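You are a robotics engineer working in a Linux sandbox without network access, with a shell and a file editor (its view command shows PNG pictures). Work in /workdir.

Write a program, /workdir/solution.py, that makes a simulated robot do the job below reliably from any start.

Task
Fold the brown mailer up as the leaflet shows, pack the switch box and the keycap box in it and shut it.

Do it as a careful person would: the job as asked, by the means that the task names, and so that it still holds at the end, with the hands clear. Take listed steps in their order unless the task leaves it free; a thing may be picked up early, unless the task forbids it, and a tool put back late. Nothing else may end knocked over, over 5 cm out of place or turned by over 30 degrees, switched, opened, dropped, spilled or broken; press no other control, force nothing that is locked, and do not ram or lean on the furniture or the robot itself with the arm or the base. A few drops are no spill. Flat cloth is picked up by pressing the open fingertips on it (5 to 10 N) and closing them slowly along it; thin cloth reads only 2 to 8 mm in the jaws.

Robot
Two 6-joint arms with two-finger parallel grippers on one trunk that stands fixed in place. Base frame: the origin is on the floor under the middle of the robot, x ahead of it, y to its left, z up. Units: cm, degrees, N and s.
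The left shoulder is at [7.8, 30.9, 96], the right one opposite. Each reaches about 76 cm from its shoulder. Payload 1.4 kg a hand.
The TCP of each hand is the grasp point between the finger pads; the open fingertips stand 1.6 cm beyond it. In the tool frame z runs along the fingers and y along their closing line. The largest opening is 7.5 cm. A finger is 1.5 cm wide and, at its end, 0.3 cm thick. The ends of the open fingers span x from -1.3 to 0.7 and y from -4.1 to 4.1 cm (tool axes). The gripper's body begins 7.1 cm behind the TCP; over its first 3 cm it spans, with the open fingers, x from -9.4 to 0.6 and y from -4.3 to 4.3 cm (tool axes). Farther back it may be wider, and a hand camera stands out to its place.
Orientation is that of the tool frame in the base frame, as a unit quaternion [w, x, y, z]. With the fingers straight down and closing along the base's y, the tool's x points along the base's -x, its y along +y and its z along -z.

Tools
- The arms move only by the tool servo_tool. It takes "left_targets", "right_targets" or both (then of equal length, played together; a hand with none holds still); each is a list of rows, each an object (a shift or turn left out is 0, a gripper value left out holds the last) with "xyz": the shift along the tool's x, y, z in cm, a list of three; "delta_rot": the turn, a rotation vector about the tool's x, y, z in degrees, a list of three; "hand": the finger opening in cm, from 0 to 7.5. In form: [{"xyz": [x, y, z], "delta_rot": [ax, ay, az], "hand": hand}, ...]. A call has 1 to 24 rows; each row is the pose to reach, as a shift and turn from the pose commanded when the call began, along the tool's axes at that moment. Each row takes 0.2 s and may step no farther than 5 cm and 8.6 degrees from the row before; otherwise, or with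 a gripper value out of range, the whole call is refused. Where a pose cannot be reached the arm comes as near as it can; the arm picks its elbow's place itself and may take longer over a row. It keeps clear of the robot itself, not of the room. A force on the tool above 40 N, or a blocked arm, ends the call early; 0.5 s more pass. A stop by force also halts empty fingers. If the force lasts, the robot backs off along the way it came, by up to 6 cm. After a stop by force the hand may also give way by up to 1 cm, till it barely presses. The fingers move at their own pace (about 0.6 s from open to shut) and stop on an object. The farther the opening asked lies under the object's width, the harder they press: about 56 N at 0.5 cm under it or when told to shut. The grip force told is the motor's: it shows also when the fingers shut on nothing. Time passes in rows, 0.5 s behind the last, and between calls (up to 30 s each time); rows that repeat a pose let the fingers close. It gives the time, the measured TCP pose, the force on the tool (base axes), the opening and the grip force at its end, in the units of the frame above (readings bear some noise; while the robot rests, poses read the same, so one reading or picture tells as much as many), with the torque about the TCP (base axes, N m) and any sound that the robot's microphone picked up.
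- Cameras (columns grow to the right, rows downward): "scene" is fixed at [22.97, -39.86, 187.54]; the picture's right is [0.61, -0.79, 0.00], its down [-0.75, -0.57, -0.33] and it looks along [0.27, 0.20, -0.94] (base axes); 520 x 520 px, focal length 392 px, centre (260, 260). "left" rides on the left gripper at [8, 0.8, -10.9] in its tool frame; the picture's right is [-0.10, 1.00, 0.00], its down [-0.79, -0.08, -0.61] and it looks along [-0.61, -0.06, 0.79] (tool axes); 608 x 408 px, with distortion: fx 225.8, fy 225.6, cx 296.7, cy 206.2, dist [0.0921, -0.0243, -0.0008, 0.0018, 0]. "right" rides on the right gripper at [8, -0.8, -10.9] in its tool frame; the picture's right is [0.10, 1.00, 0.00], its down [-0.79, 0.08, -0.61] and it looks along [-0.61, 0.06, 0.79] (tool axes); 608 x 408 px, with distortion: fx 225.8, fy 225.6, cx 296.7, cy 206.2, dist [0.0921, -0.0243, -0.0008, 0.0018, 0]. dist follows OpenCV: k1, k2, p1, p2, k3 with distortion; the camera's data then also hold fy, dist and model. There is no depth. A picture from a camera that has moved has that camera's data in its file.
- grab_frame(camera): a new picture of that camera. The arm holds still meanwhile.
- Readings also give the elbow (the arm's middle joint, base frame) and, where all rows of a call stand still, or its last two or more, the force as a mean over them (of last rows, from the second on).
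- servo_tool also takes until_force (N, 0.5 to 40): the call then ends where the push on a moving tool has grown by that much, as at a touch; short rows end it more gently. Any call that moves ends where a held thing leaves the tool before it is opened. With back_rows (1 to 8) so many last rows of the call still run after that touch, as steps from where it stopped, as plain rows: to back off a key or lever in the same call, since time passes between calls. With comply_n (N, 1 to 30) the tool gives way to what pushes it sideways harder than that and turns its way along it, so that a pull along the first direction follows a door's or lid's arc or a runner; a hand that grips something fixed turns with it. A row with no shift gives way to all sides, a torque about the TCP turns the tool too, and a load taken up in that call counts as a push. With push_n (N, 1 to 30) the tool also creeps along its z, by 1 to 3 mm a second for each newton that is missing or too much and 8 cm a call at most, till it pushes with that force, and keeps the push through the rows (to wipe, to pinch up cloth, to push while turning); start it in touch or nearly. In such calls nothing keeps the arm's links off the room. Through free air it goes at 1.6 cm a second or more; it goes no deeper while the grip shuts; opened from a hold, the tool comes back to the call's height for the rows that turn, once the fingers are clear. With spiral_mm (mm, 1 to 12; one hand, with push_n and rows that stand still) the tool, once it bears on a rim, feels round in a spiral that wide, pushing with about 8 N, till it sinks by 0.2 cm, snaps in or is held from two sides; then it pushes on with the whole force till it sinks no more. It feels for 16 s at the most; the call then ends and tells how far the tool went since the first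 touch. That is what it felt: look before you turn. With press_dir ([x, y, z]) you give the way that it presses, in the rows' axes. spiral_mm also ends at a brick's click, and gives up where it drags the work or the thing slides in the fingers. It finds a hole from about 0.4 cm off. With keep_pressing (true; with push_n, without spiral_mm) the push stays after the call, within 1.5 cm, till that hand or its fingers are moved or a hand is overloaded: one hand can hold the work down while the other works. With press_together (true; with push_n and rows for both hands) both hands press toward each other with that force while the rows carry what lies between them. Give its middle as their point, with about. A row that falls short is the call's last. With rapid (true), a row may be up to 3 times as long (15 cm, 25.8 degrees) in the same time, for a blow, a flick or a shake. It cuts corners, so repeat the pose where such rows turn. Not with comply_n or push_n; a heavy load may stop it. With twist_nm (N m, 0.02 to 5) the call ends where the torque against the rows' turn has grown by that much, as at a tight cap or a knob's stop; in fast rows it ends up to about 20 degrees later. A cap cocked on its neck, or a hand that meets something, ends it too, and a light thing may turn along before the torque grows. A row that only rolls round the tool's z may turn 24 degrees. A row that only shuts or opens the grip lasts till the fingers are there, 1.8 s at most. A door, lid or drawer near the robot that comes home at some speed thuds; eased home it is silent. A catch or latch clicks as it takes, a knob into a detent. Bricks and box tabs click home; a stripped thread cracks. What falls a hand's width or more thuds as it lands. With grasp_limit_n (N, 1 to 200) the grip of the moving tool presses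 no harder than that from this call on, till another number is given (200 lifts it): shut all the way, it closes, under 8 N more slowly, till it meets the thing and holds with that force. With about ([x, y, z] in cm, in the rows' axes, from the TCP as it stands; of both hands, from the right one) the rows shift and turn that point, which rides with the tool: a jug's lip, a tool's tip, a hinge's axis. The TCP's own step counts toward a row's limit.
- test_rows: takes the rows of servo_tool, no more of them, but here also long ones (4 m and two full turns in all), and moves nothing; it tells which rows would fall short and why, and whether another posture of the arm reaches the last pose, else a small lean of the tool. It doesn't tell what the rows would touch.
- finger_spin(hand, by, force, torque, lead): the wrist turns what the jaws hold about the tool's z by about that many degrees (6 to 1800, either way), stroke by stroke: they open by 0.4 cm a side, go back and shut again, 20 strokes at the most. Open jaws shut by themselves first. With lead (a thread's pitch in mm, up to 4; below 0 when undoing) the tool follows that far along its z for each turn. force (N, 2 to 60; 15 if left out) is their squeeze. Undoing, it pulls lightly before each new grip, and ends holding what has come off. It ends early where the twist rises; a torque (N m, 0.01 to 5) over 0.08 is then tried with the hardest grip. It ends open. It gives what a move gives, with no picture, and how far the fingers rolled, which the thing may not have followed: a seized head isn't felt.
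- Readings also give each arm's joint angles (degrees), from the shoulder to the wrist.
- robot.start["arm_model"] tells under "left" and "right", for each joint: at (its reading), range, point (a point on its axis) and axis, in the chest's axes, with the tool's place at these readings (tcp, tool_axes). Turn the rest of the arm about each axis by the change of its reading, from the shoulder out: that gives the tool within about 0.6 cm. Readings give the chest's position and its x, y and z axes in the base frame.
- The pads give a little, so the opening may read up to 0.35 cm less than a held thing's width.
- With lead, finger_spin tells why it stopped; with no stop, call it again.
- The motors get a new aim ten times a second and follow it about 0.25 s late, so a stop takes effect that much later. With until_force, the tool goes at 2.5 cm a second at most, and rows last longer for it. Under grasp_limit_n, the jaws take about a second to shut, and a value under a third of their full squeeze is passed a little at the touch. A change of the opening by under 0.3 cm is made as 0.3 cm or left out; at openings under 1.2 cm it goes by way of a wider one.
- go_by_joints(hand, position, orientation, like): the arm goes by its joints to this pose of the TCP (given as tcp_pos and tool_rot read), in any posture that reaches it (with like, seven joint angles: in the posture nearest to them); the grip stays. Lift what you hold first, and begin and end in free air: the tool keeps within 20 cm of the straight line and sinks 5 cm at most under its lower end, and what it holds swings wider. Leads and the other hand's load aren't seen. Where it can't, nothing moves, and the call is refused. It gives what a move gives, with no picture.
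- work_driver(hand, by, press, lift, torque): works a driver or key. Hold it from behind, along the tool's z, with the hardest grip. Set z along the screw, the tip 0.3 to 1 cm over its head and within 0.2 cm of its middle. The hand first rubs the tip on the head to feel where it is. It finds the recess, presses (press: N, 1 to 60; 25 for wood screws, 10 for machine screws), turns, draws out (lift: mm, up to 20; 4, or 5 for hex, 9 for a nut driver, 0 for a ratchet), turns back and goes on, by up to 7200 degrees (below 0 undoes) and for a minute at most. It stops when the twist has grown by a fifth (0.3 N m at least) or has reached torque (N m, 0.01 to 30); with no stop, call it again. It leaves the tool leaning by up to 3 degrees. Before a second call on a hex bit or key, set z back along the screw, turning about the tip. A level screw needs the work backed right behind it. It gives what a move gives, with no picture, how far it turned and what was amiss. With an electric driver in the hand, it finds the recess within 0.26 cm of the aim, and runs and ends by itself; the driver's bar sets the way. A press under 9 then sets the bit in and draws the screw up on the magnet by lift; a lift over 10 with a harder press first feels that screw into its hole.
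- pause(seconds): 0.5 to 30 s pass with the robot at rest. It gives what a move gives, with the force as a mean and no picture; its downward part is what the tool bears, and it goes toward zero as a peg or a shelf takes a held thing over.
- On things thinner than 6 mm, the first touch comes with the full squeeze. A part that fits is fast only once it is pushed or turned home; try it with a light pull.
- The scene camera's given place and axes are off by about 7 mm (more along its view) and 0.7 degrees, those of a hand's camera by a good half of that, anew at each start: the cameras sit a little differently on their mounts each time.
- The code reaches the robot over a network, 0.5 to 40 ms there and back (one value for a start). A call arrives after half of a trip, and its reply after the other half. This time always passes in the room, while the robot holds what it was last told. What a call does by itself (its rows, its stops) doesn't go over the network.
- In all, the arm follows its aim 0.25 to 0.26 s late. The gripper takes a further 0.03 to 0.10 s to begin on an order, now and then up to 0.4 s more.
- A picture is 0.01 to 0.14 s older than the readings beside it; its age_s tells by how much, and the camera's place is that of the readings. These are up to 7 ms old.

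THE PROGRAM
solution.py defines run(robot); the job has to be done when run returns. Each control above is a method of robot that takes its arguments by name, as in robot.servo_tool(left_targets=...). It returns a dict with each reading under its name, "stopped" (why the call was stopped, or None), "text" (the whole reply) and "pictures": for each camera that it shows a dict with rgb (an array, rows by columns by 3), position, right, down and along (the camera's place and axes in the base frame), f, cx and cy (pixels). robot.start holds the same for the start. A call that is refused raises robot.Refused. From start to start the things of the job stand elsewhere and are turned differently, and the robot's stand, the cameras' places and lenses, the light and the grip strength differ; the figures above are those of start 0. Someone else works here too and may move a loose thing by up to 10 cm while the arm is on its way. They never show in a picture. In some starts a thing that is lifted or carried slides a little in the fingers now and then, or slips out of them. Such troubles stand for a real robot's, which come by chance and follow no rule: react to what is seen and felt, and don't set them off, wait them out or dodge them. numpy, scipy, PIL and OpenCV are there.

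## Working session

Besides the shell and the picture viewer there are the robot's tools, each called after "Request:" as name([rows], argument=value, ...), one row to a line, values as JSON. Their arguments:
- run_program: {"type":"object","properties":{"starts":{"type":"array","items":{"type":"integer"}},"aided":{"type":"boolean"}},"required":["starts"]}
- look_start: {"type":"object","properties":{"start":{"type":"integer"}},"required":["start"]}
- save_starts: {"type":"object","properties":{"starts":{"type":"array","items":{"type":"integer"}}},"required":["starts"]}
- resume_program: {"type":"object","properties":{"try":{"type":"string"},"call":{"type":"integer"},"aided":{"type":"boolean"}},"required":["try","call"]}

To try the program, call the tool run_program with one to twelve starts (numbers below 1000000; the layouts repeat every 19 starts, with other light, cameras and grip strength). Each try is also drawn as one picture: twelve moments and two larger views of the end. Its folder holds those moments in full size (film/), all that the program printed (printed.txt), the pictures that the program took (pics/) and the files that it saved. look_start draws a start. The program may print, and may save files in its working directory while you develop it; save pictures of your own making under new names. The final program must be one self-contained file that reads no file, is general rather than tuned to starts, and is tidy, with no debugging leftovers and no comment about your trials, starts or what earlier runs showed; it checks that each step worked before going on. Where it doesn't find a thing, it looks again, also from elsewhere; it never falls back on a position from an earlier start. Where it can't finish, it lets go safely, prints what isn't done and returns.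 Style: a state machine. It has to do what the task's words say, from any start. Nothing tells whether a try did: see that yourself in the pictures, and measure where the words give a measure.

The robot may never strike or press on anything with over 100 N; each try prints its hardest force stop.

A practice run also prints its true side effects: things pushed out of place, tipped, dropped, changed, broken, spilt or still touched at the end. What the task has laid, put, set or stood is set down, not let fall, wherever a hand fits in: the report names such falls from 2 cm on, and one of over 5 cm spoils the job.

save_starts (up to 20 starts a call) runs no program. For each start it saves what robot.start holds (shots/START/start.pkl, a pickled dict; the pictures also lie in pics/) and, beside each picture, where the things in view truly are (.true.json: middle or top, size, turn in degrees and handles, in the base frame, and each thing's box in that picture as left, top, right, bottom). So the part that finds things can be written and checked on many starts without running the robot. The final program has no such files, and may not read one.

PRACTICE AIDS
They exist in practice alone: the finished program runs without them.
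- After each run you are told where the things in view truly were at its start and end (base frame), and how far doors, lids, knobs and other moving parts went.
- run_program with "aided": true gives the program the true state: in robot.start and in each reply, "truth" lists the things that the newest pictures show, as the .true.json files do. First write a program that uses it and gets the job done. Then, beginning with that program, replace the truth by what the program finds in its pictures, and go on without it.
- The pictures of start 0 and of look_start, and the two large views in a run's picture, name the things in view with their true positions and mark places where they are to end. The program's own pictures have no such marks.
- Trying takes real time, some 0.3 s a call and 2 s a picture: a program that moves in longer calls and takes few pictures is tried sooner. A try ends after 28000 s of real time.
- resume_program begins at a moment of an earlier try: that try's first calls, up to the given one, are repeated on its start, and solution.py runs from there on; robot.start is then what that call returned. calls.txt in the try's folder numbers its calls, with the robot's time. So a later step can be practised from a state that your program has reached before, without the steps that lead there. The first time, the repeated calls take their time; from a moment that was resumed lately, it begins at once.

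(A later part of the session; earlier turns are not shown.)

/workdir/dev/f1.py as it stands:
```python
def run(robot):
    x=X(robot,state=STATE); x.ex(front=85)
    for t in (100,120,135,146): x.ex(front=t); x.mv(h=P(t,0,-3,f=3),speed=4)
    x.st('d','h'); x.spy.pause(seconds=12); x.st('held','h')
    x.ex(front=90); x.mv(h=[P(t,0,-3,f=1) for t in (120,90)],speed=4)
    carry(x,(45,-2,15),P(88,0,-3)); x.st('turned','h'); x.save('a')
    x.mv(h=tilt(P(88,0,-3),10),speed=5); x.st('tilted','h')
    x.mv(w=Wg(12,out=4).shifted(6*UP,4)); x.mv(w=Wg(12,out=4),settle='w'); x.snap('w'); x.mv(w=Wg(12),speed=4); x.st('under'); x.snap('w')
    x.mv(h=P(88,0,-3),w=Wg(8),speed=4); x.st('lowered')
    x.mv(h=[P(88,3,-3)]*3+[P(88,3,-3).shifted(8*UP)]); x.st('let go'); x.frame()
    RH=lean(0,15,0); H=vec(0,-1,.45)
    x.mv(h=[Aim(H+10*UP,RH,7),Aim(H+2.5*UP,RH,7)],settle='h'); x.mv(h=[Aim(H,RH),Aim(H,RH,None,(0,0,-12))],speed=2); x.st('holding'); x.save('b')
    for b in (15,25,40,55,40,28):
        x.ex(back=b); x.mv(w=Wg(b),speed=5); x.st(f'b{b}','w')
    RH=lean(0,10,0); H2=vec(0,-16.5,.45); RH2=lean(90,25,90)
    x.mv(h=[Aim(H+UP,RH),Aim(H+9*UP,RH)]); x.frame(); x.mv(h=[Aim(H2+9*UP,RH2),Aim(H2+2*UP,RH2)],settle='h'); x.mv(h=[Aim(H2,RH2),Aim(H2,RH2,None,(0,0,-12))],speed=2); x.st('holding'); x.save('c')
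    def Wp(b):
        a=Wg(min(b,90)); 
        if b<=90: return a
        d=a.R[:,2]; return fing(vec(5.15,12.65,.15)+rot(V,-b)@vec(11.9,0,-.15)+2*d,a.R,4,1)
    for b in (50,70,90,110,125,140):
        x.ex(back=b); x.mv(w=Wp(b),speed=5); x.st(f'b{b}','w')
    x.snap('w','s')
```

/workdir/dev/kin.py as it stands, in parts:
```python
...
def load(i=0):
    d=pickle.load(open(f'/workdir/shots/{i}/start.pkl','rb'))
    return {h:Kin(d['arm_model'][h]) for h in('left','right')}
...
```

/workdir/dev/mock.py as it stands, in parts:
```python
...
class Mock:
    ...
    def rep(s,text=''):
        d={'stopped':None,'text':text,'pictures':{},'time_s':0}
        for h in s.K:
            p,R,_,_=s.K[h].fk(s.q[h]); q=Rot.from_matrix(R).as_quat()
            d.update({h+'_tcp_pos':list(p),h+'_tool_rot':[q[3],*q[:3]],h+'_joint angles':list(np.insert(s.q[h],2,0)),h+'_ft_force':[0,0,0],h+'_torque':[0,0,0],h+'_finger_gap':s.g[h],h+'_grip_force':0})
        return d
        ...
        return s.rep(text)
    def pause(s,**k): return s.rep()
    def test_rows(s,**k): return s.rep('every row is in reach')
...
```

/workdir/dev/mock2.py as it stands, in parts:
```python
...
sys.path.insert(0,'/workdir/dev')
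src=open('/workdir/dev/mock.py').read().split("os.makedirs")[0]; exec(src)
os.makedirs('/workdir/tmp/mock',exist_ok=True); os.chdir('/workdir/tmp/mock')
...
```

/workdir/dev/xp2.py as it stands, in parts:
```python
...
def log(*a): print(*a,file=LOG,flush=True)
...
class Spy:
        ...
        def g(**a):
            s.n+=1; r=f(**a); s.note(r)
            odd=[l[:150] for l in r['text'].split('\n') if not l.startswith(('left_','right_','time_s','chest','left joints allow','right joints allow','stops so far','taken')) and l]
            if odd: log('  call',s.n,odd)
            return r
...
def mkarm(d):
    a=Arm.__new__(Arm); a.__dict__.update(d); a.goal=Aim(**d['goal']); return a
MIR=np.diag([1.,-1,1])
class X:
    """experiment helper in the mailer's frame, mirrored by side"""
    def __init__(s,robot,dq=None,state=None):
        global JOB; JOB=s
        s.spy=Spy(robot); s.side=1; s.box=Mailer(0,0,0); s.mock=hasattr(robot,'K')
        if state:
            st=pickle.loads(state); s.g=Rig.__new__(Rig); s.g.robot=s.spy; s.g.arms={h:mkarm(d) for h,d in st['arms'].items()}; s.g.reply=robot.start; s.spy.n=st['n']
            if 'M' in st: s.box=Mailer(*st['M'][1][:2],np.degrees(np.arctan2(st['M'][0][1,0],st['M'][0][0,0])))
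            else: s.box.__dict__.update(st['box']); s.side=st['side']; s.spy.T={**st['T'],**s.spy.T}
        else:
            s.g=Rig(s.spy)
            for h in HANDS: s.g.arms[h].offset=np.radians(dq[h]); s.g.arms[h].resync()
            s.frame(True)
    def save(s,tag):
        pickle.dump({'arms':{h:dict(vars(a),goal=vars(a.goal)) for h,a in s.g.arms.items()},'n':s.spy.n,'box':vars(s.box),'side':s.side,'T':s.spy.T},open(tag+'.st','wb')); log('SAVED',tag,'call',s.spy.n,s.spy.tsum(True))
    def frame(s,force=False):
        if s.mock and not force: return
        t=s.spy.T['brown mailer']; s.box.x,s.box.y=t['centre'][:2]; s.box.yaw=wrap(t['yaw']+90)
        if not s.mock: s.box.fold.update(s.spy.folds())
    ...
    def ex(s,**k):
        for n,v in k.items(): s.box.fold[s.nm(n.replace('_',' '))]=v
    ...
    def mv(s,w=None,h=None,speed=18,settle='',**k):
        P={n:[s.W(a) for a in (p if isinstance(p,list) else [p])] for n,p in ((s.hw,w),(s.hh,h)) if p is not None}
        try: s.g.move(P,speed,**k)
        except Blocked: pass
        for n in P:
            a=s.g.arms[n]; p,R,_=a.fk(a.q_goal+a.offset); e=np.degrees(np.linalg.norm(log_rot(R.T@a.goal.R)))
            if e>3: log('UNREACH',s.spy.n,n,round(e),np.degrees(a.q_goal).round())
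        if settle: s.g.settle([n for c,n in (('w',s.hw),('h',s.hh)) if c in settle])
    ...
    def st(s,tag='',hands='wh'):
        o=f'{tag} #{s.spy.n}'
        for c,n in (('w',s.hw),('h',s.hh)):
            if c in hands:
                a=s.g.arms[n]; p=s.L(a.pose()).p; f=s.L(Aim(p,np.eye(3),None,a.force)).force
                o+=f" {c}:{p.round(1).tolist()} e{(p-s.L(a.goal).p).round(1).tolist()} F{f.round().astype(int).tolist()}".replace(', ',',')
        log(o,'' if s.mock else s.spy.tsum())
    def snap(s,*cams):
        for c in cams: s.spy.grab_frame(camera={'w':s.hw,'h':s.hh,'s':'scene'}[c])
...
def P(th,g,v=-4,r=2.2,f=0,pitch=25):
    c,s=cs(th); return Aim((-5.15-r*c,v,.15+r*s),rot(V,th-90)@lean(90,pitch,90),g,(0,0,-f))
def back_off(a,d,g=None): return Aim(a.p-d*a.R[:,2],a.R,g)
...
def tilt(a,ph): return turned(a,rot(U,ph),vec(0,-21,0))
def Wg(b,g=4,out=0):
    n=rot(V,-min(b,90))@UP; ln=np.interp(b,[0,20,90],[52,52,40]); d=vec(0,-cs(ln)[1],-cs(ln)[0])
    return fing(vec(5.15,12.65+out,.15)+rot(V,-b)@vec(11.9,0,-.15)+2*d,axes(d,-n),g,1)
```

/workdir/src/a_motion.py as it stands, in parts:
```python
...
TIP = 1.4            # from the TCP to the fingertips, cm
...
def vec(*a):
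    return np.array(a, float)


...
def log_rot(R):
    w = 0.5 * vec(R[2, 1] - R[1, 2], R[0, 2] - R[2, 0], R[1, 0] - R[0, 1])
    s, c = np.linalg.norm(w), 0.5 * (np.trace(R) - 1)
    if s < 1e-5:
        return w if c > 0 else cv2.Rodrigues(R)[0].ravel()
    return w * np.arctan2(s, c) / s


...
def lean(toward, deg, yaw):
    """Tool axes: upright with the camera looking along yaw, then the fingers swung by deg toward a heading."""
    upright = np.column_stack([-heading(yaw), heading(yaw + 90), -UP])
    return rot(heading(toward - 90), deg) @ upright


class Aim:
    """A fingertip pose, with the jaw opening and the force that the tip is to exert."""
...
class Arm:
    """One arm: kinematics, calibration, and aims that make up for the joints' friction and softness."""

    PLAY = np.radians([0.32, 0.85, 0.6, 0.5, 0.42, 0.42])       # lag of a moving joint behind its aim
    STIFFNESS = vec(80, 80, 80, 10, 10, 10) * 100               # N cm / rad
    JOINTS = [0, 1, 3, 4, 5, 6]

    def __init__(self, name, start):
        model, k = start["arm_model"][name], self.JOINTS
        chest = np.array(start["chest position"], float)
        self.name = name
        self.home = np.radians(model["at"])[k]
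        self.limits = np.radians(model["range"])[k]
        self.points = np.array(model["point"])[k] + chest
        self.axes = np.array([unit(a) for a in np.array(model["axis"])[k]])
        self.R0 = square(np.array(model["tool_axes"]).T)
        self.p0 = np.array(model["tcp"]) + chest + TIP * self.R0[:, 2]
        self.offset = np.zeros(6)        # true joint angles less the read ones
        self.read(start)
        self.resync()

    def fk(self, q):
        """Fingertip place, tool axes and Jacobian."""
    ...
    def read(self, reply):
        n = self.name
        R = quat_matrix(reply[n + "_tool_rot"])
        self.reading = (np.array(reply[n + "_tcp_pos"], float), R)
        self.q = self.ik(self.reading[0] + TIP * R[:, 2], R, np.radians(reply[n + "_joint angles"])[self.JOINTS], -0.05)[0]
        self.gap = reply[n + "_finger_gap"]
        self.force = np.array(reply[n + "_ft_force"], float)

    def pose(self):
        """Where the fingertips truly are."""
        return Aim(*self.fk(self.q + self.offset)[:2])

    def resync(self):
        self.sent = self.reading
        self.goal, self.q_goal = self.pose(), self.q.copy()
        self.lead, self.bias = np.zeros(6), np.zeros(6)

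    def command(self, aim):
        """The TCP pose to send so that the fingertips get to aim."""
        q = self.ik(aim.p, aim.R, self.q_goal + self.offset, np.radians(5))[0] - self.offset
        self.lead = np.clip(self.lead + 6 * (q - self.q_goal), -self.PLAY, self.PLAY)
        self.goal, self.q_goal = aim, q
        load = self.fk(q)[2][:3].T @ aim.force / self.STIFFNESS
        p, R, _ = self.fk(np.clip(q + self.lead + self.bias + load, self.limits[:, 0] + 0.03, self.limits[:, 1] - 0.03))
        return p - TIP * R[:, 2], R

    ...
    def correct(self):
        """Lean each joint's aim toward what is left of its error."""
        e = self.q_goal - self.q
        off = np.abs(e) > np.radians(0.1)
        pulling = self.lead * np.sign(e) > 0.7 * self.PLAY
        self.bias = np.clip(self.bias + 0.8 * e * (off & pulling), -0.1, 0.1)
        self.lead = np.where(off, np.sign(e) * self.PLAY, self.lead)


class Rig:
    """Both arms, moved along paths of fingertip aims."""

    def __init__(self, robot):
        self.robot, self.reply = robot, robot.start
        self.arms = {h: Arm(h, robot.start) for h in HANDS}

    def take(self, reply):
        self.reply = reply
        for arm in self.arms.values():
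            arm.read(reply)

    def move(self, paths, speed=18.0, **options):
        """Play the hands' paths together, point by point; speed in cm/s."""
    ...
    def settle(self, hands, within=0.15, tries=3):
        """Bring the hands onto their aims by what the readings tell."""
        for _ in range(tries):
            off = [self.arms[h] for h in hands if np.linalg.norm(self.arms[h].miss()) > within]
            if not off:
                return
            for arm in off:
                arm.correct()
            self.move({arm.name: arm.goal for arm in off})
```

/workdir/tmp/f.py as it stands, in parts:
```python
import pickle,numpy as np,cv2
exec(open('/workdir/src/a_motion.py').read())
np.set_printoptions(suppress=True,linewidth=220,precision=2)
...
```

```bash
cd /workdir && cat >> tmp/f.py <<'E'
D=pickle.load(open(f'runs/026_start18/D.pkl','rb')); A=Arm('left',pickle.load(open(f'shots/18/start.pkl','rb')))
print()
for k in range(0,28):
    d=D[k]['left']; pg=A.fk(d[0])[0]; p=A.fk(d[1])[0]; pp=A.fk(D[k-1]['left'][1])[0]
    print(k,'step',(p-pp).round(2),'err',(p-pg).round(2),'dq',np.degrees(d[1]-D[k-1]['left'][1]).round(1),'E',np.degrees(d[0]-d[1]).round(2),'F',d[2].round())
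E
python3 tmp/f.py | tail -28; head -c 1500 runs/026_start18/calls.txt
```

```text
0 step [-10.98   4.84  -2.78] err [-0.52  0.24 -0.02] dq [  0.8 -22.5  39.4 -24.2  25.8  88.9] E [ 0.47  0.62 -0.83 -0.33  0.62  0.73] F [-7.  2. -1.]
1 step [-0.92 -1.81  1.73] err [-0.29  0.31 -0.27] dq [ 4.  -0.2 -4.2  7.1  3.4  9. ] E [ 0.65  0.39 -1.17  0.66  0.7   0.87] F [-3.  1. -1.]
2 step [ 0.73  1.99 -0.87] err [ 0.35 -0.36  0.7 ] dq [-2.9  0.1  2.  -3.5  0.3 -4. ] E [-0.12  0.84  0.6  -0.22  0.67 -0.09] F [ 2. -1.  2.]
3 step [-0.67 -0.17 -0.27] err [ 0.4   0.07 -0.17] dq [ 0.7 -0.1  0.8  0.4  0.5  0.6] E [ 0.42 -0.7   0.48  0.47  0.39  0.56] F [ 5. -1.  0.]
4 step [-0.2  -0.09 -0.02] err [-0.08  0.1  -0.31] dq [ 0.2  0.1 -0.1  0.4 -0.1  0.1] E [ 0.33 -0.26 -0.41  0.47  0.48  0.56] F [-2.  1. -2.]
5 step [ 3.43  0.66 -0.14] err [-0.45 -0.04 -0.02] dq [-4.4  3.8 -4.6 -2.4 -4.6 -0.4] E [-0.44  0.56 -0.77 -0.15 -0.61 -0.21] F [-5. -0. -1.]
6 step [-3.52 -2.27  3.82] err [-0.08  0.05 -0.56] dq [ 6.2 -3.2 -5.  14.   2.8  0.5] E [ 0.21 -0.78 -0.32  0.37  0.37  0.3 ] F [ 2.  1. -2.]
7 step [ 2.66  1.79 -3.99] err [-0.36 -0.22  0.16] dq [-3.2  9.6 -3.7 -3.2  1.4  0.1] E [-0.25  0.49 -0.38 -0.38  0.49  0.3 ] F [-1. -0.  0.]
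8 step [ 0.08  0.34 -0.82] err [ 0.16 -0.46  0.13] dq [-0.5 -0.   2.  -2.7 -0.  -0.2] E [-0.45  0.02  0.33  0.06  0.43 -0.23] F [ 5. -2.  2.]
9 step [-0.05  0.29 -0.06] err [ 0.14 -0.42  0.19] dq [-0.3 -0.   0.2 -0.   0.2 -0.2] E [-0.48 -0.01  0.52 -0.26  0.22 -0.37] F [ 4. -1.  1.]
10 step [-1.55 -3.82  0.55] err [ 0.11  0.1  -0.18] dq [ 7.  -7.4  9.1 -7.7  1.1  2.4] E [ 0.44 -0.72  0.57 -0.29  0.54  0.49] F [ 6. -0.  1.]
11 step [ 0.97 -0.49  2.99] err [ 0.06 -0.    0.04] dq [-2.2  0.9 -8.4  8.5 -4.4  2.2] E [-0.27  0.42 -0.46  0.61 -0.48  0.39] F [-3.  0. -1.]
12 step [-1.77  1.38  0.4 ] err [ 0.24 -0.43 -0.16] dq [ 0.2 -7.6  8.9 -4.6  2.8 -1.3] E [-0.54 -1.12  1.   -0.23  0.01 -0.5 ] F [ 6. -3.  0.]
13 step [-0.11  0.15 -0.14] err [ 0.14 -0.28 -0.3 ] dq [-0.2 -0.   0.3 -0.1 -0.1 -0.1] E [-0.3  -1.11  0.68 -0.12  0.11 -0.39] F [ 4. -2.  1.]
14 step [-0.08  0.07  0.47] err [-0.27 -0.24 -0.72] dq [-0.1 -0.2 -0.9  1.5 -0.  -0.2] E [-0.42 -0.83 -0.63  0.54  0.07 -0.4 ] F [ 0. -1. -3.]
15 step [0.08 0.23 0.01] err [-0.24 -0.24 -0.5 ] dq [-0.4  0.1 -0.1  0.1  0.  -0.3] E [-0.48 -0.79 -0.15 -0.02 -0.07 -0.55] F [ 1. -1. -1.]
16 step [ 0.06  1.94 -1.58] err [0.01 0.   0.08] dq [-4.9  5.7 -3.5  3.5 -4.4 -5.9] E [-0.25  0.74 -0.73  0.72 -0.58 -0.44] F [-2.  0.  0.]
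17 step [ 2.8  -0.47  2.47] err [-0.24 -0.06  0.13] dq [  1.7   3.9 -11.2   6.5   3.6   0.8] E [ 0.04  1.18 -1.34  0.81  0.46  0.15] F [-1.  2. -1.]
18 step [-2.16  1.08 -2.72] err [ 0.01  0.17 -0.31] dq [ 0.6 -2.5  9.9 -6.4  3.8  2.4] E [ 0.4  -0.52 -0.06  0.22  0.38  0.76] F [ 5. -1.  0.]
19 step [-0.87  0.39 -0.06] err [-0.09 -0.34 -0.27] dq [-0.3 -1.9  2.7 -0.8 -0.  -0.3] E [-0.45 -0.53  0.03  0.05  0.27 -0.1 ] F [ 6. -2.  1.]
20 step [ 0.11  0.01 -0.03] err [-0.03 -0.27 -0.14] dq [-0.1  0.1 -0.1 -0.1  0.   0.1] E [-0.33 -0.44  0.23 -0.12  0.26 -0.08] F [ 1. -1. -0.]
21 step [ 3.39 -1.95 -1.81] err [-0.53  0.24 -0.09] dq [ 1.2  5.7 -3.6 -5.5 -1.5  0.7] E [-0.15  0.64 -1.14  0.   -0.67  0.05] F [-6.  2. -0.]
22 step [ 0.27 -1.16  3.82] err [-0.18  0.15 -0.8 ] dq [ 1.4 -3.3 -4.5  5.9  0.5  4.7] E [ 0.41 -0.98 -0.45  0.35  0.66  0.68] F [-4.  1. -2.]
23 step [-0.38  3.01 -2.34] err [ 0.42 -0.03  0.54] dq [-6.9  4.  -0.   0.6 -6.5 -7.7] E [-0.21  0.8   0.22  0.35 -0.51 -0.18] F [-4. -0. -1.]
24 step [-0.88  0.42 -0.39] err [ 0.41 -0.13 -0.36] dq [-0.4 -0.4  1.6  0.1  0.1 -0.3] E [-0.44 -1.01  0.62  0.49 -0.7  -0.49] F [ 5. -1. -1.]
25 step [ 0.01  0.16 -0.03] err [ 0.16 -0.1  -0.16] dq [-0.3  0.1 -0.1  0.1 -0.2 -0.3] E [-0.37 -0.46  0.29  0.17 -0.57 -0.43] F [ 1. -1. -0.]
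26 step [-2.95 -5.27 -1.21] err [-0.05  0.13 -0.37] dq [ 9.3 -2.8  7.  -4.2  1.   7.6] E [ 0.4  -0.73  0.05  0.04  0.47  0.36] F [ 5. -1.  0.]
27 step [-0.01  0.01  0.01] err [-0.06  0.14 -0.36] dq [ 0.1 -0.  -0.   0.1  0.1 -0.1] E [ 0.35 -0.73  0.07 -0.02  0.36  0.43] F [ 3. -1.  0.]
1 2.6 s servo_tool
2 3.9 s servo_tool
3 4.6 s servo_tool
4 5.5 s servo_tool
5 6.2 s servo_tool
6 7.8 s servo_tool
7 8.7 s servo_tool
8 10.8 s servo_tool
9 11.5 s servo_tool
10 12.2 s servo_tool
11 13.2 s servo_tool
12 14.6 s servo_tool
13 15.3 s servo_tool
14 18.8 s pause
15 19.7 s servo_tool
16 20.4 s servo_tool
17 21.8 s servo_tool
18 22.7 s servo_tool
19 24.2 s servo_tool
20 24.9 s servo_tool
21 25.6 s servo_tool
22 26.6 s servo_tool
23 28.3 s servo_tool
24 29.2 s servo_tool
25 30.1 s servo_tool
26 30.8 s servo_tool
27 33.0 s servo_tool
28 36.5 s pause
29 38.8 s servo_tool
30 40.7 s servo_tool
31 41.6 s servo_tool
32 42.6 s servo_tool
33 43.3 s servo_tool
34 44.9 s servo_tool
35 45.8 s servo_tool
36 47.7 s servo_tool
37 48.6 s servo_tool
38 49.4 s servo_tool
39 50.1 s servo_tool
40 51.7 s servo_tool
41 52.7 s servo_tool
42 56.2 s pause
43 57.1 s servo_tool
44 58.0 s servo_tool
45 59.5 s servo_tool
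46 60.2 s servo_tool
47 61.7 s servo_tool
48 62.4 s servo_tool
49 63.1 s servo_tool
50 64.3 s servo_tool
51 65.8 s servo_tool
52 66.5 s servo_tool
53 67.4 s servo_tool
54 68.2 s servo_tool
55 69.7 s servo_tool
56 73.2 s pause
57 75.5 s servo_tool
58 76.6 s servo_tool
59 77.4 s servo_tool
60 78.1 s servo_tool
61 78.8 s servo_tool
62 80.3 s servo_tool
63 81.0 s servo_tool
64 82.3 s servo_tool
65 83.0 s servo_tool
66 83.9 s servo_tool
67 84.6 s servo_tool
68 86.3 s servo_tool
69 87.2 s servo_tool
70 90.7 s pause
71 91.7 s servo_tool
72 92.4 s servo_tool
73 93.5 s servo_tool
74 94.2 
```

```bash
cd /workdir && cat runs/026_start14/log.txt | cut -c1-260; grep -h "commanded" runs/0*/log.txt runs/0*/printed.txt | grep -v "is now the me'" | cut -c1-500 | sort -u | head -5; python3 - <<'E'
import pickle,numpy as np
np.set_printoptions(suppress=True,linewidth=220,precision=1)
D=pickle.load(open('runs/026_start14/D.pkl','rb'))
for k in range(27,60): d=D[k]['right']; print(k+1,np.degrees(d[1][2]).round(),np.degrees(d[0]-d[1]),d[2].round(),end=' | ')
E
```

```text
  call 29 ['stopped in row 2 (right hand): the force on the tool passed its limit at 40 N (the readings are from after the stop); the commanded pose is now the me']
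  call 30 ['stopped in row 4 (right hand): the force on the tool passed its limit at 40 N (the readings are from after the stop); the commanded pose is now the me']
  call 31 ['stopped in row 2 (right hand): the force on the tool passed its limit at 40 N (the readings are from after the stop); the commanded pose is now the me']
  call 36 ['stopped in row 1 (right hand): the force on the tool passed its limit at 40 N (the readings are from after the stop); the commanded pose is now the me']
  call 40 ['stopped in row 2 (right hand): the force on the tool passed its limit at 40 N (the readings are from after the stop); the commanded pose is now the me']
  call 42 ['stopped in row 2 (right hand): the force on the tool passed its limit at 40 N (the readings are from after the stop); the commanded pose is now the me']
  call 43 ['stopped in row 2 (right hand): the force on the tool passed its limit at 40 N (the readings are from after the stop); the commanded pose is now the me']
  call 12 ['stopped in row 11 (left hand): the arm was blocked (hand on something outside); the commanded pose is now the measured one']
  call 12 ['stopped in row 6 (left hand): the arm was blocked (hand on something outside); the commanded pose is now the measured one']
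  call 3 ['stops so far: 1, the hardest at 40 N', 'stopped in row 6 (right hand): the force on the tool passed its limit at 40 N (the readings are from after the stop); the commanded pose is now the measured one']
  call 35 ['stopped in row 8 (right hand): the force on the tool passed its limit at 40 N (the readings are from after the stop); the commanded pose is now the measured one']
  call 4 ['stopped in row 11 (left hand): the arm was blocked (hand on something outside); the commanded pose is now the measured one']
28 106.0 [ 0.4 -0.8  0.3 -0.2  0.5  0.4] [ 3. -0.  0.] | 29 32.0 [-0.1  0.8 -0.1  0.9 -0.6  0.4] [-2.  0. -0.] | 30 26.0 [ 0.3 -0.3 -4.4  1.  -0.4  0.1] [ 0.  0. -3.] | 31 29.0 [0. 0. 0. 0. 0. 0.] [ 7. -1. -1.] | 32 30.0 [0. 0. 0. 0. 0. 0.] [-6.  1. -2.] | 33 29.0 [0. 0. 0. 0. 0. 0.] [11. -2. -1.] | 34 50.0 [-0.3 -0.6  1.  -1.3  0.4  0.8] [13. -2. -0.] | 35 39.0 [ 0.1  1.9 -0.6  1.   0.8  0.6] [ 7. -1.  2.] | 36 29.0 [-0.2  2.7 -2.2  1.5 -0.4 -0.3] [-11.   3.   0.] | 37 26.0 [-0.3  4.  -4.2  2.6 -0.4 -0.3] [-11.   2.  -0.] | 38 27.0 [0. 0. 0. 0. 0. 0.] [11. -1. -2.] | 39 27.0 [ 0.4  3.2 -5.4  3.1  0.4 -0.1] [-3.  0. -2.] | 40 34.0 [ 0.3  0.1  0.3 -0.7 -0.1  0.8] [14. -2. -0.] | 41 29.0 [ 0.2  3.6 -3.1  2.2  0.4 -0.4] [-11.   1.  -1.] | 42 28.0 [ 0.2  3.1 -1.9  1.5  0.4 -0.4] [-7.  1. -1.] | 43 27.0 [0. 0. 0. 0. 0. 0.] [10. -0. -0.] | 44 29.0 [-0.   3.2 -6.6  5.   0.1  0.3] [-30.   3.  -6.] | 45 29.0 [0. 0. 0. 0. 0. 0.] [11. -1. -0.] | 46 29.0 [0. 0. 0. 0. 0. 0.] [ 7. -1. -2.] | 47 38.0 [-0.1  1.8 -0.6  0.7 -0.2 -0.5] [ 9. -2.  0.] | 48 44.0 [-0.1  1.5 -0.2  0.4 -0.4 -0.7] [ 7. -2.  0.] | 49 46.0 [-0.1  0.9  0.2 -0.  -0.4 -0.4] [13. -2. -1.] | 50 47.0 [ 0.2  0.8 -0.2  0.1  0.7  0.5] [ 2. -1. -2.] | 51 27.0 [-0.2  5.1 -4.9  3.5 -0.6  0.2] [ 4. -1.  1.] | 52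 39.0 [ 0.4  0.8 -1.1  0.3  0.5  0.4] [14. -2. -0.] | 53 40.0 [-0.1  1.3 -0.3 -0.1  0.3 -0.5] [ 9. -1. -0.] | 54 42.0 [-0.3  1.3 -0.5  0.2  0.2 -0.5] [ 7. -1.  0.] | 55 62.0 [ 0.3  1.2 -0.2  0.1  0.6  0.3] [12. -2. -1.] | 56 62.0 [ 0.3  1.1  0.1 -0.3  0.5  0.4] [ 7. -1. -0.] | 57 131.0 [ 0.2  1.4  0.2 -0.1  0.1 -0.1] [3. 1. 0.] | 58 128.0 [ 0.2  1.7 -0.8  1.3  0.1  0.9] [-1. -2. -1.] | 59 126.0 [-0.4  2.4 -0.1 -0.4 -0.9 -0.1] [-6. -2. -1.] | 60 126.0 [ 0.   2.  -0.2  0.1 -0.6  0.4] [ 0. -1. -0.] | 
```

```bash
cd /workdir && python3 - <<'E'
import re
s=open('src/a_motion.py').read()
s=s.replace('''    PLAY = np.radians([0.32, 0.85, 0.6, 0.5, 0.42, 0.42])       # lag of a moving joint behind its aim
''','''    PLAY = np.radians([0.26, 0.12, 0.55, 0.45, 0.42, 0.38])     # lag of a moving joint behind its aim
    SAG = np.radians([0, 0.27, -0.1, 0, 0, 0])
''')
s=s.replace('''        self.read(start)
        self.resync()
''','''        self.read(start)
        self.resync()
        self.unsure = 0
''')
s=s.replace('''        self.lead, self.bias = np.zeros(6), np.zeros(6)
''','''        self.lead, self.nudge, self.bias = np.zeros(6), np.zeros(6), np.zeros(6)
        self.unsure = 2                  # so many settlings serve to learn where the servo's aim lies
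''')
a=s.index('        self.lead = np.clip(self.lead + 6'); b=s.index('        return p - TIP * R[:, 2], R')
s=s[:a]+'''        step = q - self.q_goal
        self.lead = np.clip(self.lead + 6 * step / np.radians(0.5), -1, 1)
        self.nudge *= np.exp(-np.abs(step) / np.radians(2))
        self.goal, self.q_goal = aim, q
        _, R, J = self.fk(q)
        shoulder = vec(0, 1, 0, 0, 0, 0) * np.radians(abs(J[2, 1] - np.cross(J[3:, 1], 13 * R[:, 2])[2]))
        q = q + self.lead * (self.PLAY + 0.019 * shoulder) + self.SAG - 0.01 * shoulder
        q = q + self.nudge + self.bias + J[:3].T @ aim.force / self.STIFFNESS
        p, R, _ = self.fk(np.clip(q, self.limits[:, 0] + 0.03, self.limits[:, 1] - 0.03))
'''+s[b:]
a=s.index('        pulling = self.lead'); b=s.index('class Rig')
s=s[:a]+'''        more = 0.8 * e * (off & (self.lead * np.sign(e) > 0.7))
        if self.unsure:
            self.bias = np.clip(self.bias + more, -0.1, 0.1)
        else:
            self.nudge = np.clip(self.nudge + more, -0.05, 0.05)
        self.lead = np.where(off, np.sign(e), self.lead)


'''+s[b:]
s=s.replace('''            if not off:
                return
            for arm in off:
                arm.correct()
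            self.move({arm.name: arm.goal for arm in off})
''','''            if not off:
                break
            for arm in off:
                arm.correct()
            self.move({arm.name: arm.goal for arm in off})
        for h in hands:
            self.arms[h].unsure = max(self.arms[h].unsure - 1, 0)
''')
open('src/a_motion.py','w').write(s)
s=open('dev/xp2.py').read()
s=s.replace("hasattr(robot,'K')","type(robot).__name__=='Mock'")
s=s.replace("a.goal=Aim(**d['goal']); return a","a.goal=Aim(**d['goal'])\n    if 'nudge' not in d: a.nudge=a.bias.copy(); a.bias=0*a.bias; a.unsure=1; a.lead=np.sign(a.lead)\n    return a")
s=s.replace("s.g.arms[h].resync()\n            s.frame(True)","s.g.arms[h].resync(); s.g.arms[h].unsure=0\n            s.frame(True)")
open('dev/xp2.py','w').write(s)
s=open('dev/f1.py').read()
s=s.replace("x.mv(h=tilt(P(88,0,-3),10),speed=5); x.st('tilted','h')","x.mv(h=tilt(P(88,0,-3),12),speed=5,settle='h'); x.st('tilted','h')")
s=s.replace("x.st('under'); x.snap('w')","x.st('under'); x.snap('w'); log(x.spy.T.get('brown mailer left lid wing',{}).get('centre'))")
s=s.replace("x.mv(h=P(88,0,-3),w=Wg(8),speed=4)","x.mv(h=P(88,0,-3),w=Wg(9),speed=4,settle='h')")
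open('dev/f1.py','w').write(s)
E
dev/mk f1 runs/024_start18/u.st >/dev/null
```

```text
(no output)
```

Request:
resume_program(try="024_start18", call=64, aided=true)

```text
start 18: the program ran to its end; ended at 490 s after 51 calls; force stops 0; side effects: mailer right inner is still touched; picture: runs/027_start18/film.png
truly, at the start (base frame, cm): brown mailer middle [46.7, -5.1, 74.1], turned -65.0 degrees; switch box middle [43.2, 23.0, 74.8], turned 169.0 degrees; brown mailer inside top [47.1, -4.9, 74.3], turned -65.0 degrees; keycap box middle [44.4, -28.8, 74.8], turned -149.0 degrees; screen spray middle [44.0, 45.6, 79.5], turned -90.0 degrees; air blower middle [43.5, 52.3, 79.8], turned -90.0 degrees; red lens brush middle [43.0, 58.8, 78.8], turned -90.0 degrees; putty pot middle [52.5, 48.3, 76.9], turned -90.0 degrees; folded teal t-shirt middle [56.4, -52.6, 76.9], turned -89.0 degrees; lens fluid bottle middle [53.0, 55.3, 77.4], turned -90.0 degrees; folded black t-shirt middle [58.1, -52.1, 74.9], turned -91.0 degrees; cleaning caddy middle [53.3, 52.8, 75.2], turned -90.0 degrees; brown mailer left inner wall middle [39.2, 11.3, 74.1], turned to -0.0 degrees (shut 90.0, open 0.0); brown mailer left wall top middle [40.5, 8.5, 74.1], turned to -0.0 degrees (shut 90.0, open 0.0); brown mailer right front ear middle [44.1, -18.2, 74.1], turned to -0.0 degrees (shut 90.0, open 0.0)
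truly, at the end (base frame, cm): brown mailer middle [44.7, -1.8, 74.2], turned -75.0 degrees; switch box middle [38.2, 24.9, 74.8], turned 145.0 degrees; brown mailer inside top [45.1, -1.7, 74.3], turned -75.0 degrees; keycap box middle [43.8, -29.1, 74.8], turned -144.0 degrees; brown mailer right inner wall middle [49.3, -19.3, 74.1], turned to 0.4 degrees (shut 90.0, open 0.0); brown mailer right wall top middle [48.5, -16.3, 74.1], turned to -0.3 degrees (shut 90.0, open 0.0); brown mailer left front ear middle [36.7, 7.3, 76.9], turned to -1.1 degrees (shut 90.0, open 0.0); brown mailer right outer wall middle [47.7, -13.1, 74.2], turned to -0.1 degrees (shut 90.0, open 0.0); brown mailer right front ear middle [42.1, -13.5, 76.9], turned to -1.0 degrees (shut 90.0, open 0.0); brown mailer left wall top middle [40.9, 12.7, 74.2], turned to 0.1 degrees (shut 90.0, open 0.0); brown mailer left outer wall middle [41.8, 9.6, 74.2], turned to 0.7 degrees (shut 90.0, open 0.0); brown mailer left inner wall middle [40.1, 15.8, 74.3], turned to 0.0 degrees (shut 90.0, open 0.0); brown mailer right back ear middle [55.1, -10.2, 74.2], turned to 1.1 degrees (shut 90.0, open 0.0); brown mailer front wall middle [39.4, -3.1, 77.0], turned to 84.1 degrees (shut 90.0, open 0.0); brown mailer left back ear middle [49.7, 10.6, 74.2], turned to 0.4 degrees (shut 90.0, open 0.0); brown mailer right lid wing middle [62.6, -7.2, 74.2], turned to 1.2 degrees (shut 90.0, open 0.0)
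truly, parts that move: brown mailer left inner wall turns from 90 (shut) to 0 (open) degrees: -0 at the start, -0 to -0 on the way, 0 at the end; brown mailer left wall top turns from 90 (shut) to 0 (open) degrees: -0 at the start, -0 to 0.1 on the way, 0.1 at the end; brown mailer right front ear turns from 90 (shut) to 0 (open) degrees: -0 at the start, -10.3 to -0 on the way, -1 at the end; brown mailer front wall turns from 90 (shut) to 0 (open) degrees: 84.5 at the start, 80.8 to 141.4 on the way, 84.1 at the end; brown mailer right outer wall turns from 90 (shut) to 0 (open) degrees: 0.3 at the start, -0.1 to 2.8 on the way, -0.1 at the end; brown mailer right wall top turns from 90 (shut) to 0 (open) degrees: 0 at the start, -0.3 to 2.4 on the way, -0.3 at the end; brown mailer back wall turns from 90 (shut) to 0 (open) degrees: -0 at the start, -0 to 12.3 on the way, 0 at the end; brown mailer left front ear turns from 90 (shut) to 0 (open) degrees: -0.1 at the start, -10.3 to -0.1 on the way, -1.1 at the end
```

```bash
cd /workdir && dev/see 4 2
```

```text
d #68 h:[-2.7,-2.5,2.0] e[0.6,0.5,0.6] F[1,0,5] M45.0,2.7,0.4 -46 t3 B=3 F=140 fe+=-5 fe-=-5
held #69 h:[-2.7,-2.5,2.0] e[0.6,0.5,0.6] F[1,0,5] M45.0,2.7,0.3 -46 t2 fe+=-10 fe-=-10
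turned #74 h:[-4.8,-2.9,2.5] e[0.4,0.1,0.2] F[0,1,4] M45.4,-1.2,0.1 15 B=-0 F=87 fe+=-1 fe-=-1
SAVED a call 74 M45.4,-1.2,0.1 15 F=87
tilted #78 h:[-5.2,-3.9,6.2] e[0.1,-0.0,0.1] F[7,0,-1] M45.0,-1.9,3.9 15 t12 F=83 o-=2
under #85 w:[16.7,9.6,3.1] e[0.4,-0.3,0.4] F[3,0,0] h:[-5.1,-3.9,6.2] e[0.1,-0.0,0.1] F[4,0,-1] M45.0,-1.9,3.8 16 t12 i-=2 L=2 t-=2 w+=-4
[57.6, 12.0, 78.2]
lowered #90 w:[16.7,9.6,2.3] e[0.1,-0.2,0.1] F[-6,2,0] h:[-5.4,-3.0,2.5] e[-0.2,0.0,0.2] F[-3,-3,5] M44.7,-1.7,0.7 15 t6 F=95 w+=-2
let go #91 w:[16.7,9.6,2.3] e[0.2,-0.2,0.1] F[-6,2,2] h:[-6.0,-3.3,9.8] e[-0.7,-0.3,-0.5] F[0,-1,-3] M44.7,-1.7,0.8 15 t6 F=84
holding #95 w:[16.9,9.3,2.3] e[0.2,-0.2,0.1] F[-5,1,1] h:[-0.8,-1.1,-0.0] e[-0.8,-0.1,-0.5] F[-2,-3,13] M44.8,-1.7,0.1 15 B=7 L=4 w+=9
SAVED b call 95 M44.8,-1.7,0.1 15 B=7 F=84 L=4 w+=9
b15 #96 w:[16.3,9.9,2.9] e[0.2,0.0,-0.5] F[10,-3,-4] M44.8,-1.7,0.1 15
b25 #97 w:[15.4,10.7,4.5] e[0.4,0.7,-0.6] F[9,-2,-3] M44.8,-1.7,0.1 15 B=12 L=7 w+=13
b40 #98 w:[13.1,11.3,7.4] e[0.2,1.0,0.0] F[5,-1,0] M44.8,-1.7,0.1 15 B=0 L=1 w+=3
b55 #99 w:[10.4,12.0,8.7] e[0.0,1.4,-0.4] F[3,0,-2] M44.8,-1.7,0.1 15
b40 #100 w:[12.7,11.1,7.0] e[-0.2,0.9,-0.3] F[-9,1,0] M44.8,-1.7,0.1 15
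b28 #101 w:[14.5,10.5,5.3] e[-0.1,0.4,-0.3] F[-4,0,0] M44.8,-1.7,0.1 15
holding #107 w:[14.6,10.6,5.3] e[0.0,0.4,-0.3] F[-5,1,0] h:[-0.9,-16.6,0.1] e[-0.9,-0.1,-0.4] F[-3,1,14] M44.7,-1.8,0.2 15 o-=-0 t-=-0
SAVED c call 107 M44.7,-1.8,0.2 15 F=84 w+=3
b50 #108 w:[11.2,11.9,8.3] e[-0.1,1.4,-0.3] F[8,-2,-1] M44.7,-1.8,0.2 15
b70 #109 w:[7.5,12.8,9.6] e[0.0,1.9,-0.6] F[4,-1,-1] M44.7,-1.8,0.2 15
b90 #110 w:[3.4,13.5,9.6] e[0.1,2.1,-0.9] F[6,-2,-1] M44.7,-1.8,0.2 15
b110 #111 w:[-0.5,13.7,8.6] e[0.3,2.3,-1.2] F[5,-1,0] M44.7,-1.8,0.2 15
b125 #112 w:[-2.9,13.6,7.1] e[0.6,2.3,-1.3] F[3,-2,0] M44.7,-1.8,0.2 15
b140 #113 w:[-4.8,13.3,5.2] e[1.1,1.9,-1.2] F[-1,2,1] M44.7,-1.8,0.2 15
```

```bash
cd /workdir && cat > dev/g2.py <<'E'
from scipy.spatial.transform import Rotation as Rot
def run(robot):
    x=X(robot,state=STATE); a=x.g.arms['left']
    def tour():
        for p,R in (((35,30,92),lean(0,10,0)),((52,25,92),lean(0,10,0)),((45,25,92),lean(-90,30,-60)),((35,40,92),lean(0,10,0))):
            x.g.move({'left':Aim(p,R)}); P=a.pose(); log((P.p-a.goal.p).round(2),np.degrees(log_rot(P.R@R.T)).round(1))
    a.bias*=0; a.nudge*=0; tour()
    p,R=a.sent; q=Rot.from_matrix(R).as_quat()
    if not x.mock:
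        r=x.spy.go_by_joints(hand='left',position=p.tolist(),orientation=[q[3],*q[:3]]); x.g.take(r); log('after',(a.reading[0]-p).round(2),np.degrees(log_rot(a.reading[1]@R.T)).round(1),r['time_s'])
    tour()
E
dev/mk g2 runs/027_start18/a.st >/dev/null
```

```text
(no output)
```

Request:
resume_program(try="027_start18", call=74)

```text
start 18: the program ran to its end; ended at 455 s after 9 calls; force stops 0; side effects: mailer front is still touched; picture: runs/028_start18/film.png
truly, at the start (base frame, cm): brown mailer middle [46.7, -5.1, 74.1], turned -65.0 degrees; switch box middle [43.2, 23.0, 74.8], turned 169.0 degrees; brown mailer inside top [47.1, -4.9, 74.3], turned -65.0 degrees; keycap box middle [44.4, -28.8, 74.8], turned -149.0 degrees; screen spray middle [44.0, 45.6, 79.5], turned -90.0 degrees; air blower middle [43.5, 52.3, 79.8], turned -90.0 degrees; red lens brush middle [43.0, 58.8, 78.8], turned -90.0 degrees; putty pot middle [52.5, 48.3, 76.9], turned -90.0 degrees; folded teal t-shirt middle [56.4, -52.6, 76.9], turned -89.0 degrees; lens fluid bottle middle [53.0, 55.3, 77.4], turned -90.0 degrees; folded black t-shirt middle [58.1, -52.1, 74.9], turned -91.0 degrees; cleaning caddy middle [53.3, 52.8, 75.2], turned -90.0 degrees; brown mailer left inner wall middle [39.2, 11.3, 74.1], turned to -0.0 degrees (shut 90.0, open 0.0); brown mailer left wall top middle [40.5, 8.5, 74.1], turned to -0.0 degrees (shut 90.0, open 0.0); brown mailer right front ear middle [44.1, -18.2, 74.1], turned to -0.0 degrees (shut 90.0, open 0.0)
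truly, at the end (base frame, cm): brown mailer middle [45.3, -1.3, 74.1], turned -75.0 degrees; switch box middle [38.2, 24.9, 74.8], turned 145.0 degrees; brown mailer inside top [45.7, -1.2, 74.3], turned -75.0 degrees; keycap box middle [43.8, -29.1, 74.8], turned -144.0 degrees; brown mailer front wall middle [40.2, -2.7, 77.0], turned to 86.9 degrees (shut 90.0, open 0.0); brown mailer right front ear middle [43.0, -13.1, 76.9], turned to -1.1 degrees (shut 90.0, open 0.0); brown mailer right outer wall middle [48.4, -12.6, 74.2], turned to 0.7 degrees (shut 90.0, open 0.0); brown mailer right wall top middle [49.2, -15.8, 74.2], turned to 0.0 degrees (shut 90.0, open 0.0); brown mailer back wall middle [53.1, 0.8, 74.2], turned to -0.0 degrees (shut 90.0, open 0.0); brown mailer left front ear middle [37.3, 7.7, 76.9], turned to -1.1 degrees (shut 90.0, open 0.0); brown mailer right back ear middle [55.8, -9.6, 74.2], turned to 1.0 degrees (shut 90.0, open 0.0); brown mailer right inner wall middle [50.1, -18.8, 74.3], turned to -0.0 degrees (shut 90.0, open 0.0); brown mailer left outer wall middle [42.2, 10.0, 74.2], turned to 0.4 degrees (shut 90.0, open 0.0); screen spray middle [44.0, 45.6, 79.5], turned -90.0 degrees; brown mailer left wall top middle [41.4, 13.2, 74.2], turned to 0.1 degrees (shut 90.0, open 0.0); brown mailer left back ear middle [50.1, 11.1, 74.2], turned to 0.4 degrees (shut 90.0, open 0.0)
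truly, parts that move: brown mailer left inner wall turns from 90 (shut) to 0 (open) degrees: -0 at the start, -0 to -0 on the way, 0 at the end; brown mailer left wall top turns from 90 (shut) to 0 (open) degrees: -0 at the start, -0 to 0.1 on the way, 0.1 at the end; brown mailer right front ear turns from 90 (shut) to 0 (open) degrees: -0 at the start, -10.3 to -0 on the way, -1.1 at the end; brown mailer front wall turns from 90 (shut) to 0 (open) degrees: 84.5 at the start, 84.5 to 141.4 on the way, 86.9 at the end; brown mailer right outer wall turns from 90 (shut) to 0 (open) degrees: 0.3 at the start, 0.1 to 0.7 on the way, 0.7 at the end; brown mailer right wall top turns from 90 (shut) to 0 (open) degrees: 0 at the start, 0 to 0 on the way, 0 at the end; brown mailer back wall turns from 90 (shut) to 0 (open) degrees: -0 at the start, -0 to 3.1 on the way, -0 at the end; brown mailer left front ear turns from 90 (shut) to 0 (open) degrees: -0.1 at the start, -10.3 to -0.1 on the way, -1.1 at the end
```

```bash
cd /workdir && cat $(ls -d runs/* | tail -1)/log.txt
```

```text
[ 1.49 -0.76  0.24] [-7.8 -8.2  0.2]
[ 1.19 -0.76  3.58] [-7.5 -8.5 -0.5]
[ 1.02 -0.93  2.22] [-7.6 -7.6 -0.4]
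[ 1.65 -0.75 -1.09] [-7.8 -8.2 -0.3]
after [-0.12  0.07  0.05] [-0.1 -0.6 -0.3] 447.0
[0.11 0.1  0.04] [ 0.1 -0.3 -0.2]
[-0.02  0.09 -0.09] [-0.  -0.2  0. ]
[-0.07 -0.08 -0.06] [-0.   0.3  0.3]
[ 0.02  0.02 -0.2 ] [-0.1 -0.1 -0.1]
```

```bash
cd /workdir && python3 - <<'E'
s=open('src/a_motion.py').read()
s=s.replace("        self.resync()\n        self.unsure = 0\n","        self.resync()\n")
s=s.replace('''        self.lead, self.nudge, self.bias = np.zeros(6), np.zeros(6), np.zeros(6)
        self.unsure = 2                  # so many settlings serve to learn where the servo's aim lies
''','''        self.lead, self.nudge = np.zeros(6), np.zeros(6)
        self.anchored = False            # whether the servo's own aim is known exactly
''')
s=s.replace(" + self.nudge + self.bias + "," + self.nudge + ")
s=s.replace('''        more = 0.8 * e * (off & (self.lead * np.sign(e) > 0.7))
        if self.unsure:
            self.bias = np.clip(self.bias + more, -0.1, 0.1)
        else:
            self.nudge = np.clip(self.nudge + more, -0.05, 0.05)
''','''        self.nudge = np.clip(self.nudge + 0.8 * e * (off & (self.lead * np.sign(e) > 0.7)), -0.05, 0.05)
''')
s=s.replace('''        for h in hands:
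            self.arms[h].unsure = max(self.arms[h].unsure - 1, 0)
''','''
    def anchor(self, hand):
        """In free air, give the servo an absolute aim; rows count from it."""
        arm = self.arms[hand]
        if not arm.anchored:
            arm.resync()
            self.take(self.robot.go_by_joints(hand=hand, position=self.reply[hand + "_tcp_pos"],
                                              orientation=self.reply[hand + "_tool_rot"],
                                              like=self.reply[hand + "_joint angles"]))
            arm.anchored = True
''')
open('src/a_motion.py','w').write(s)
s=open('dev/xp2.py').read()
s=s.replace("    if 'nudge' not in d: a.nudge=a.bias.copy(); a.bias=0*a.bias; a.unsure=1; a.lead=np.sign(a.lead)\n","    a.__dict__.setdefault('anchored',False)\n")
s=s.replace("; s.g.arms[h].unsure=0","; s.g.anchor(h)")
open('dev/xp2.py','w').write(s)
s=open('dev/mock.py').read()
s=s.replace("    def pause(s,**k)","    def go_by_joints(s,**k): return s.rep()\n    def pause(s,**k)")
open('dev/mock.py','w').write(s)
s=open('dev/f1.py').read()
a=s.index("    for t in (100"); b=s.index("    x.mv(h=tilt")
s=s[:a]+"    x.g.anchor('left')\n"+s[b:]
s=s.replace("x.st('let go'); x.frame()","x.st('let go'); x.frame(); x.g.anchor('right')")
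s=s.replace("    x.snap('w','s')\n","""    x.snap('w','s'); x.spy.pause(seconds=12); x.st('held')
    for b in (110,90,70): x.ex(back=b); x.mv(w=Wp(b),speed=8)
    x.st('back'); x.mv(w=[Wp(80),back_off(Wp(80),7)]); x.st('off'); x.save('d')
""")
open('dev/f1.py','w').write(s)
E
dev/mk f1 runs/027_start18/a.st >/dev/null
```

```text
(no output)
```

Request:
resume_program(try="027_start18", call=74, aided=true)

```text
start 18: the program ran to its end; ended at 507 s after 45 calls; force stops 0; side effects: mailer right inner is still touched; picture: runs/029_start18/film.png
truly, at the start (base frame, cm): brown mailer middle [46.7, -5.1, 74.1], turned -65.0 degrees; switch box middle [43.2, 23.0, 74.8], turned 169.0 degrees; brown mailer inside top [47.1, -4.9, 74.3], turned -65.0 degrees; keycap box middle [44.4, -28.8, 74.8], turned -149.0 degrees; screen spray middle [44.0, 45.6, 79.5], turned -90.0 degrees; air blower middle [43.5, 52.3, 79.8], turned -90.0 degrees; red lens brush middle [43.0, 58.8, 78.8], turned -90.0 degrees; putty pot middle [52.5, 48.3, 76.9], turned -90.0 degrees; folded teal t-shirt middle [56.4, -52.6, 76.9], turned -89.0 degrees; lens fluid bottle middle [53.0, 55.3, 77.4], turned -90.0 degrees; folded black t-shirt middle [58.1, -52.1, 74.9], turned -91.0 degrees; cleaning caddy middle [53.3, 52.8, 75.2], turned -90.0 degrees; brown mailer left inner wall middle [39.2, 11.3, 74.1], turned to -0.0 degrees (shut 90.0, open 0.0); brown mailer left wall top middle [40.5, 8.5, 74.1], turned to -0.0 degrees (shut 90.0, open 0.0); brown mailer right front ear middle [44.1, -18.2, 74.1], turned to -0.0 degrees (shut 90.0, open 0.0)
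truly, at the end (base frame, cm): brown mailer middle [44.5, -2.1, 74.2], turned -75.0 degrees; switch box middle [38.2, 24.9, 74.8], turned 145.0 degrees; brown mailer inside top [44.9, -2.0, 74.3], turned -75.0 degrees; keycap box middle [43.8, -29.1, 74.8], turned -144.0 degrees; brown mailer right inner wall middle [49.1, -19.6, 74.1], turned to 0.5 degrees (shut 90.0, open 0.0); brown mailer right wall top middle [48.3, -16.6, 74.1], turned to -0.3 degrees (shut 90.0, open 0.0); brown mailer right outer wall middle [47.5, -13.4, 74.2], turned to -0.3 degrees (shut 90.0, open 0.0); brown mailer right front ear middle [41.9, -13.8, 76.9], turned to -1.0 degrees (shut 90.0, open 0.0); brown mailer right back ear middle [54.8, -10.5, 74.7], turned to 1.0 degrees (shut 90.0, open 0.0); brown mailer right lid wing middle [62.3, -7.6, 75.9], turned to 1.2 degrees (shut 90.0, open 0.0); brown mailer left back ear middle [49.4, 10.3, 74.6], turned to 0.3 degrees (shut 90.0, open 0.0); brown mailer left wall top middle [40.7, 12.4, 74.2], turned to 0.0 degrees (shut 90.0, open 0.0); brown mailer left inner wall middle [40.0, 15.5, 74.2], turned to -0.1 degrees (shut 90.0, open 0.0); brown mailer front wall middle [39.3, -3.4, 77.0], turned to 84.0 degrees (shut 90.0, open 0.0); brown mailer left outer wall middle [41.6, 9.3, 74.2], turned to 0.2 degrees (shut 90.0, open 0.0); brown mailer back wall middle [52.3, 0.0, 74.6], turned to 9.2 degrees (shut 90.0, open 0.0)
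truly, parts that move: brown mailer left inner wall turns from 90 (shut) to 0 (open) degrees: -0 at the start, -0.1 to -0 on the way, -0.1 at the end; brown mailer left wall top turns from 90 (shut) to 0 (open) degrees: -0 at the start, -0 to 0.1 on the way, 0 at the end; brown mailer right front ear turns from 90 (shut) to 0 (open) degrees: -0 at the start, -1.1 to -0 on the way, -1 at the end; brown mailer front wall turns from 90 (shut) to 0 (open) degrees: 86.7 at the start, 83 to 93.6 on the way, 84 at the end; brown mailer right outer wall turns from 90 (shut) to 0 (open) degrees: 0.7 at the start, -0.3 to 2.7 on the way, -0.3 at the end; brown mailer right wall top turns from 90 (shut) to 0 (open) degrees: 0 at the start, -0.3 to 4 on the way, -0.3 at the end; brown mailer back wall turns from 90 (shut) to 0 (open) degrees: -0 at the start, -0 to 32.4 on the way, 9.2 at the end; brown mailer left front ear turns from 90 (shut) to 0 (open) degrees: -1.1 at the start, -1.1 to -1.1 on the way, -1.1 at the end
```

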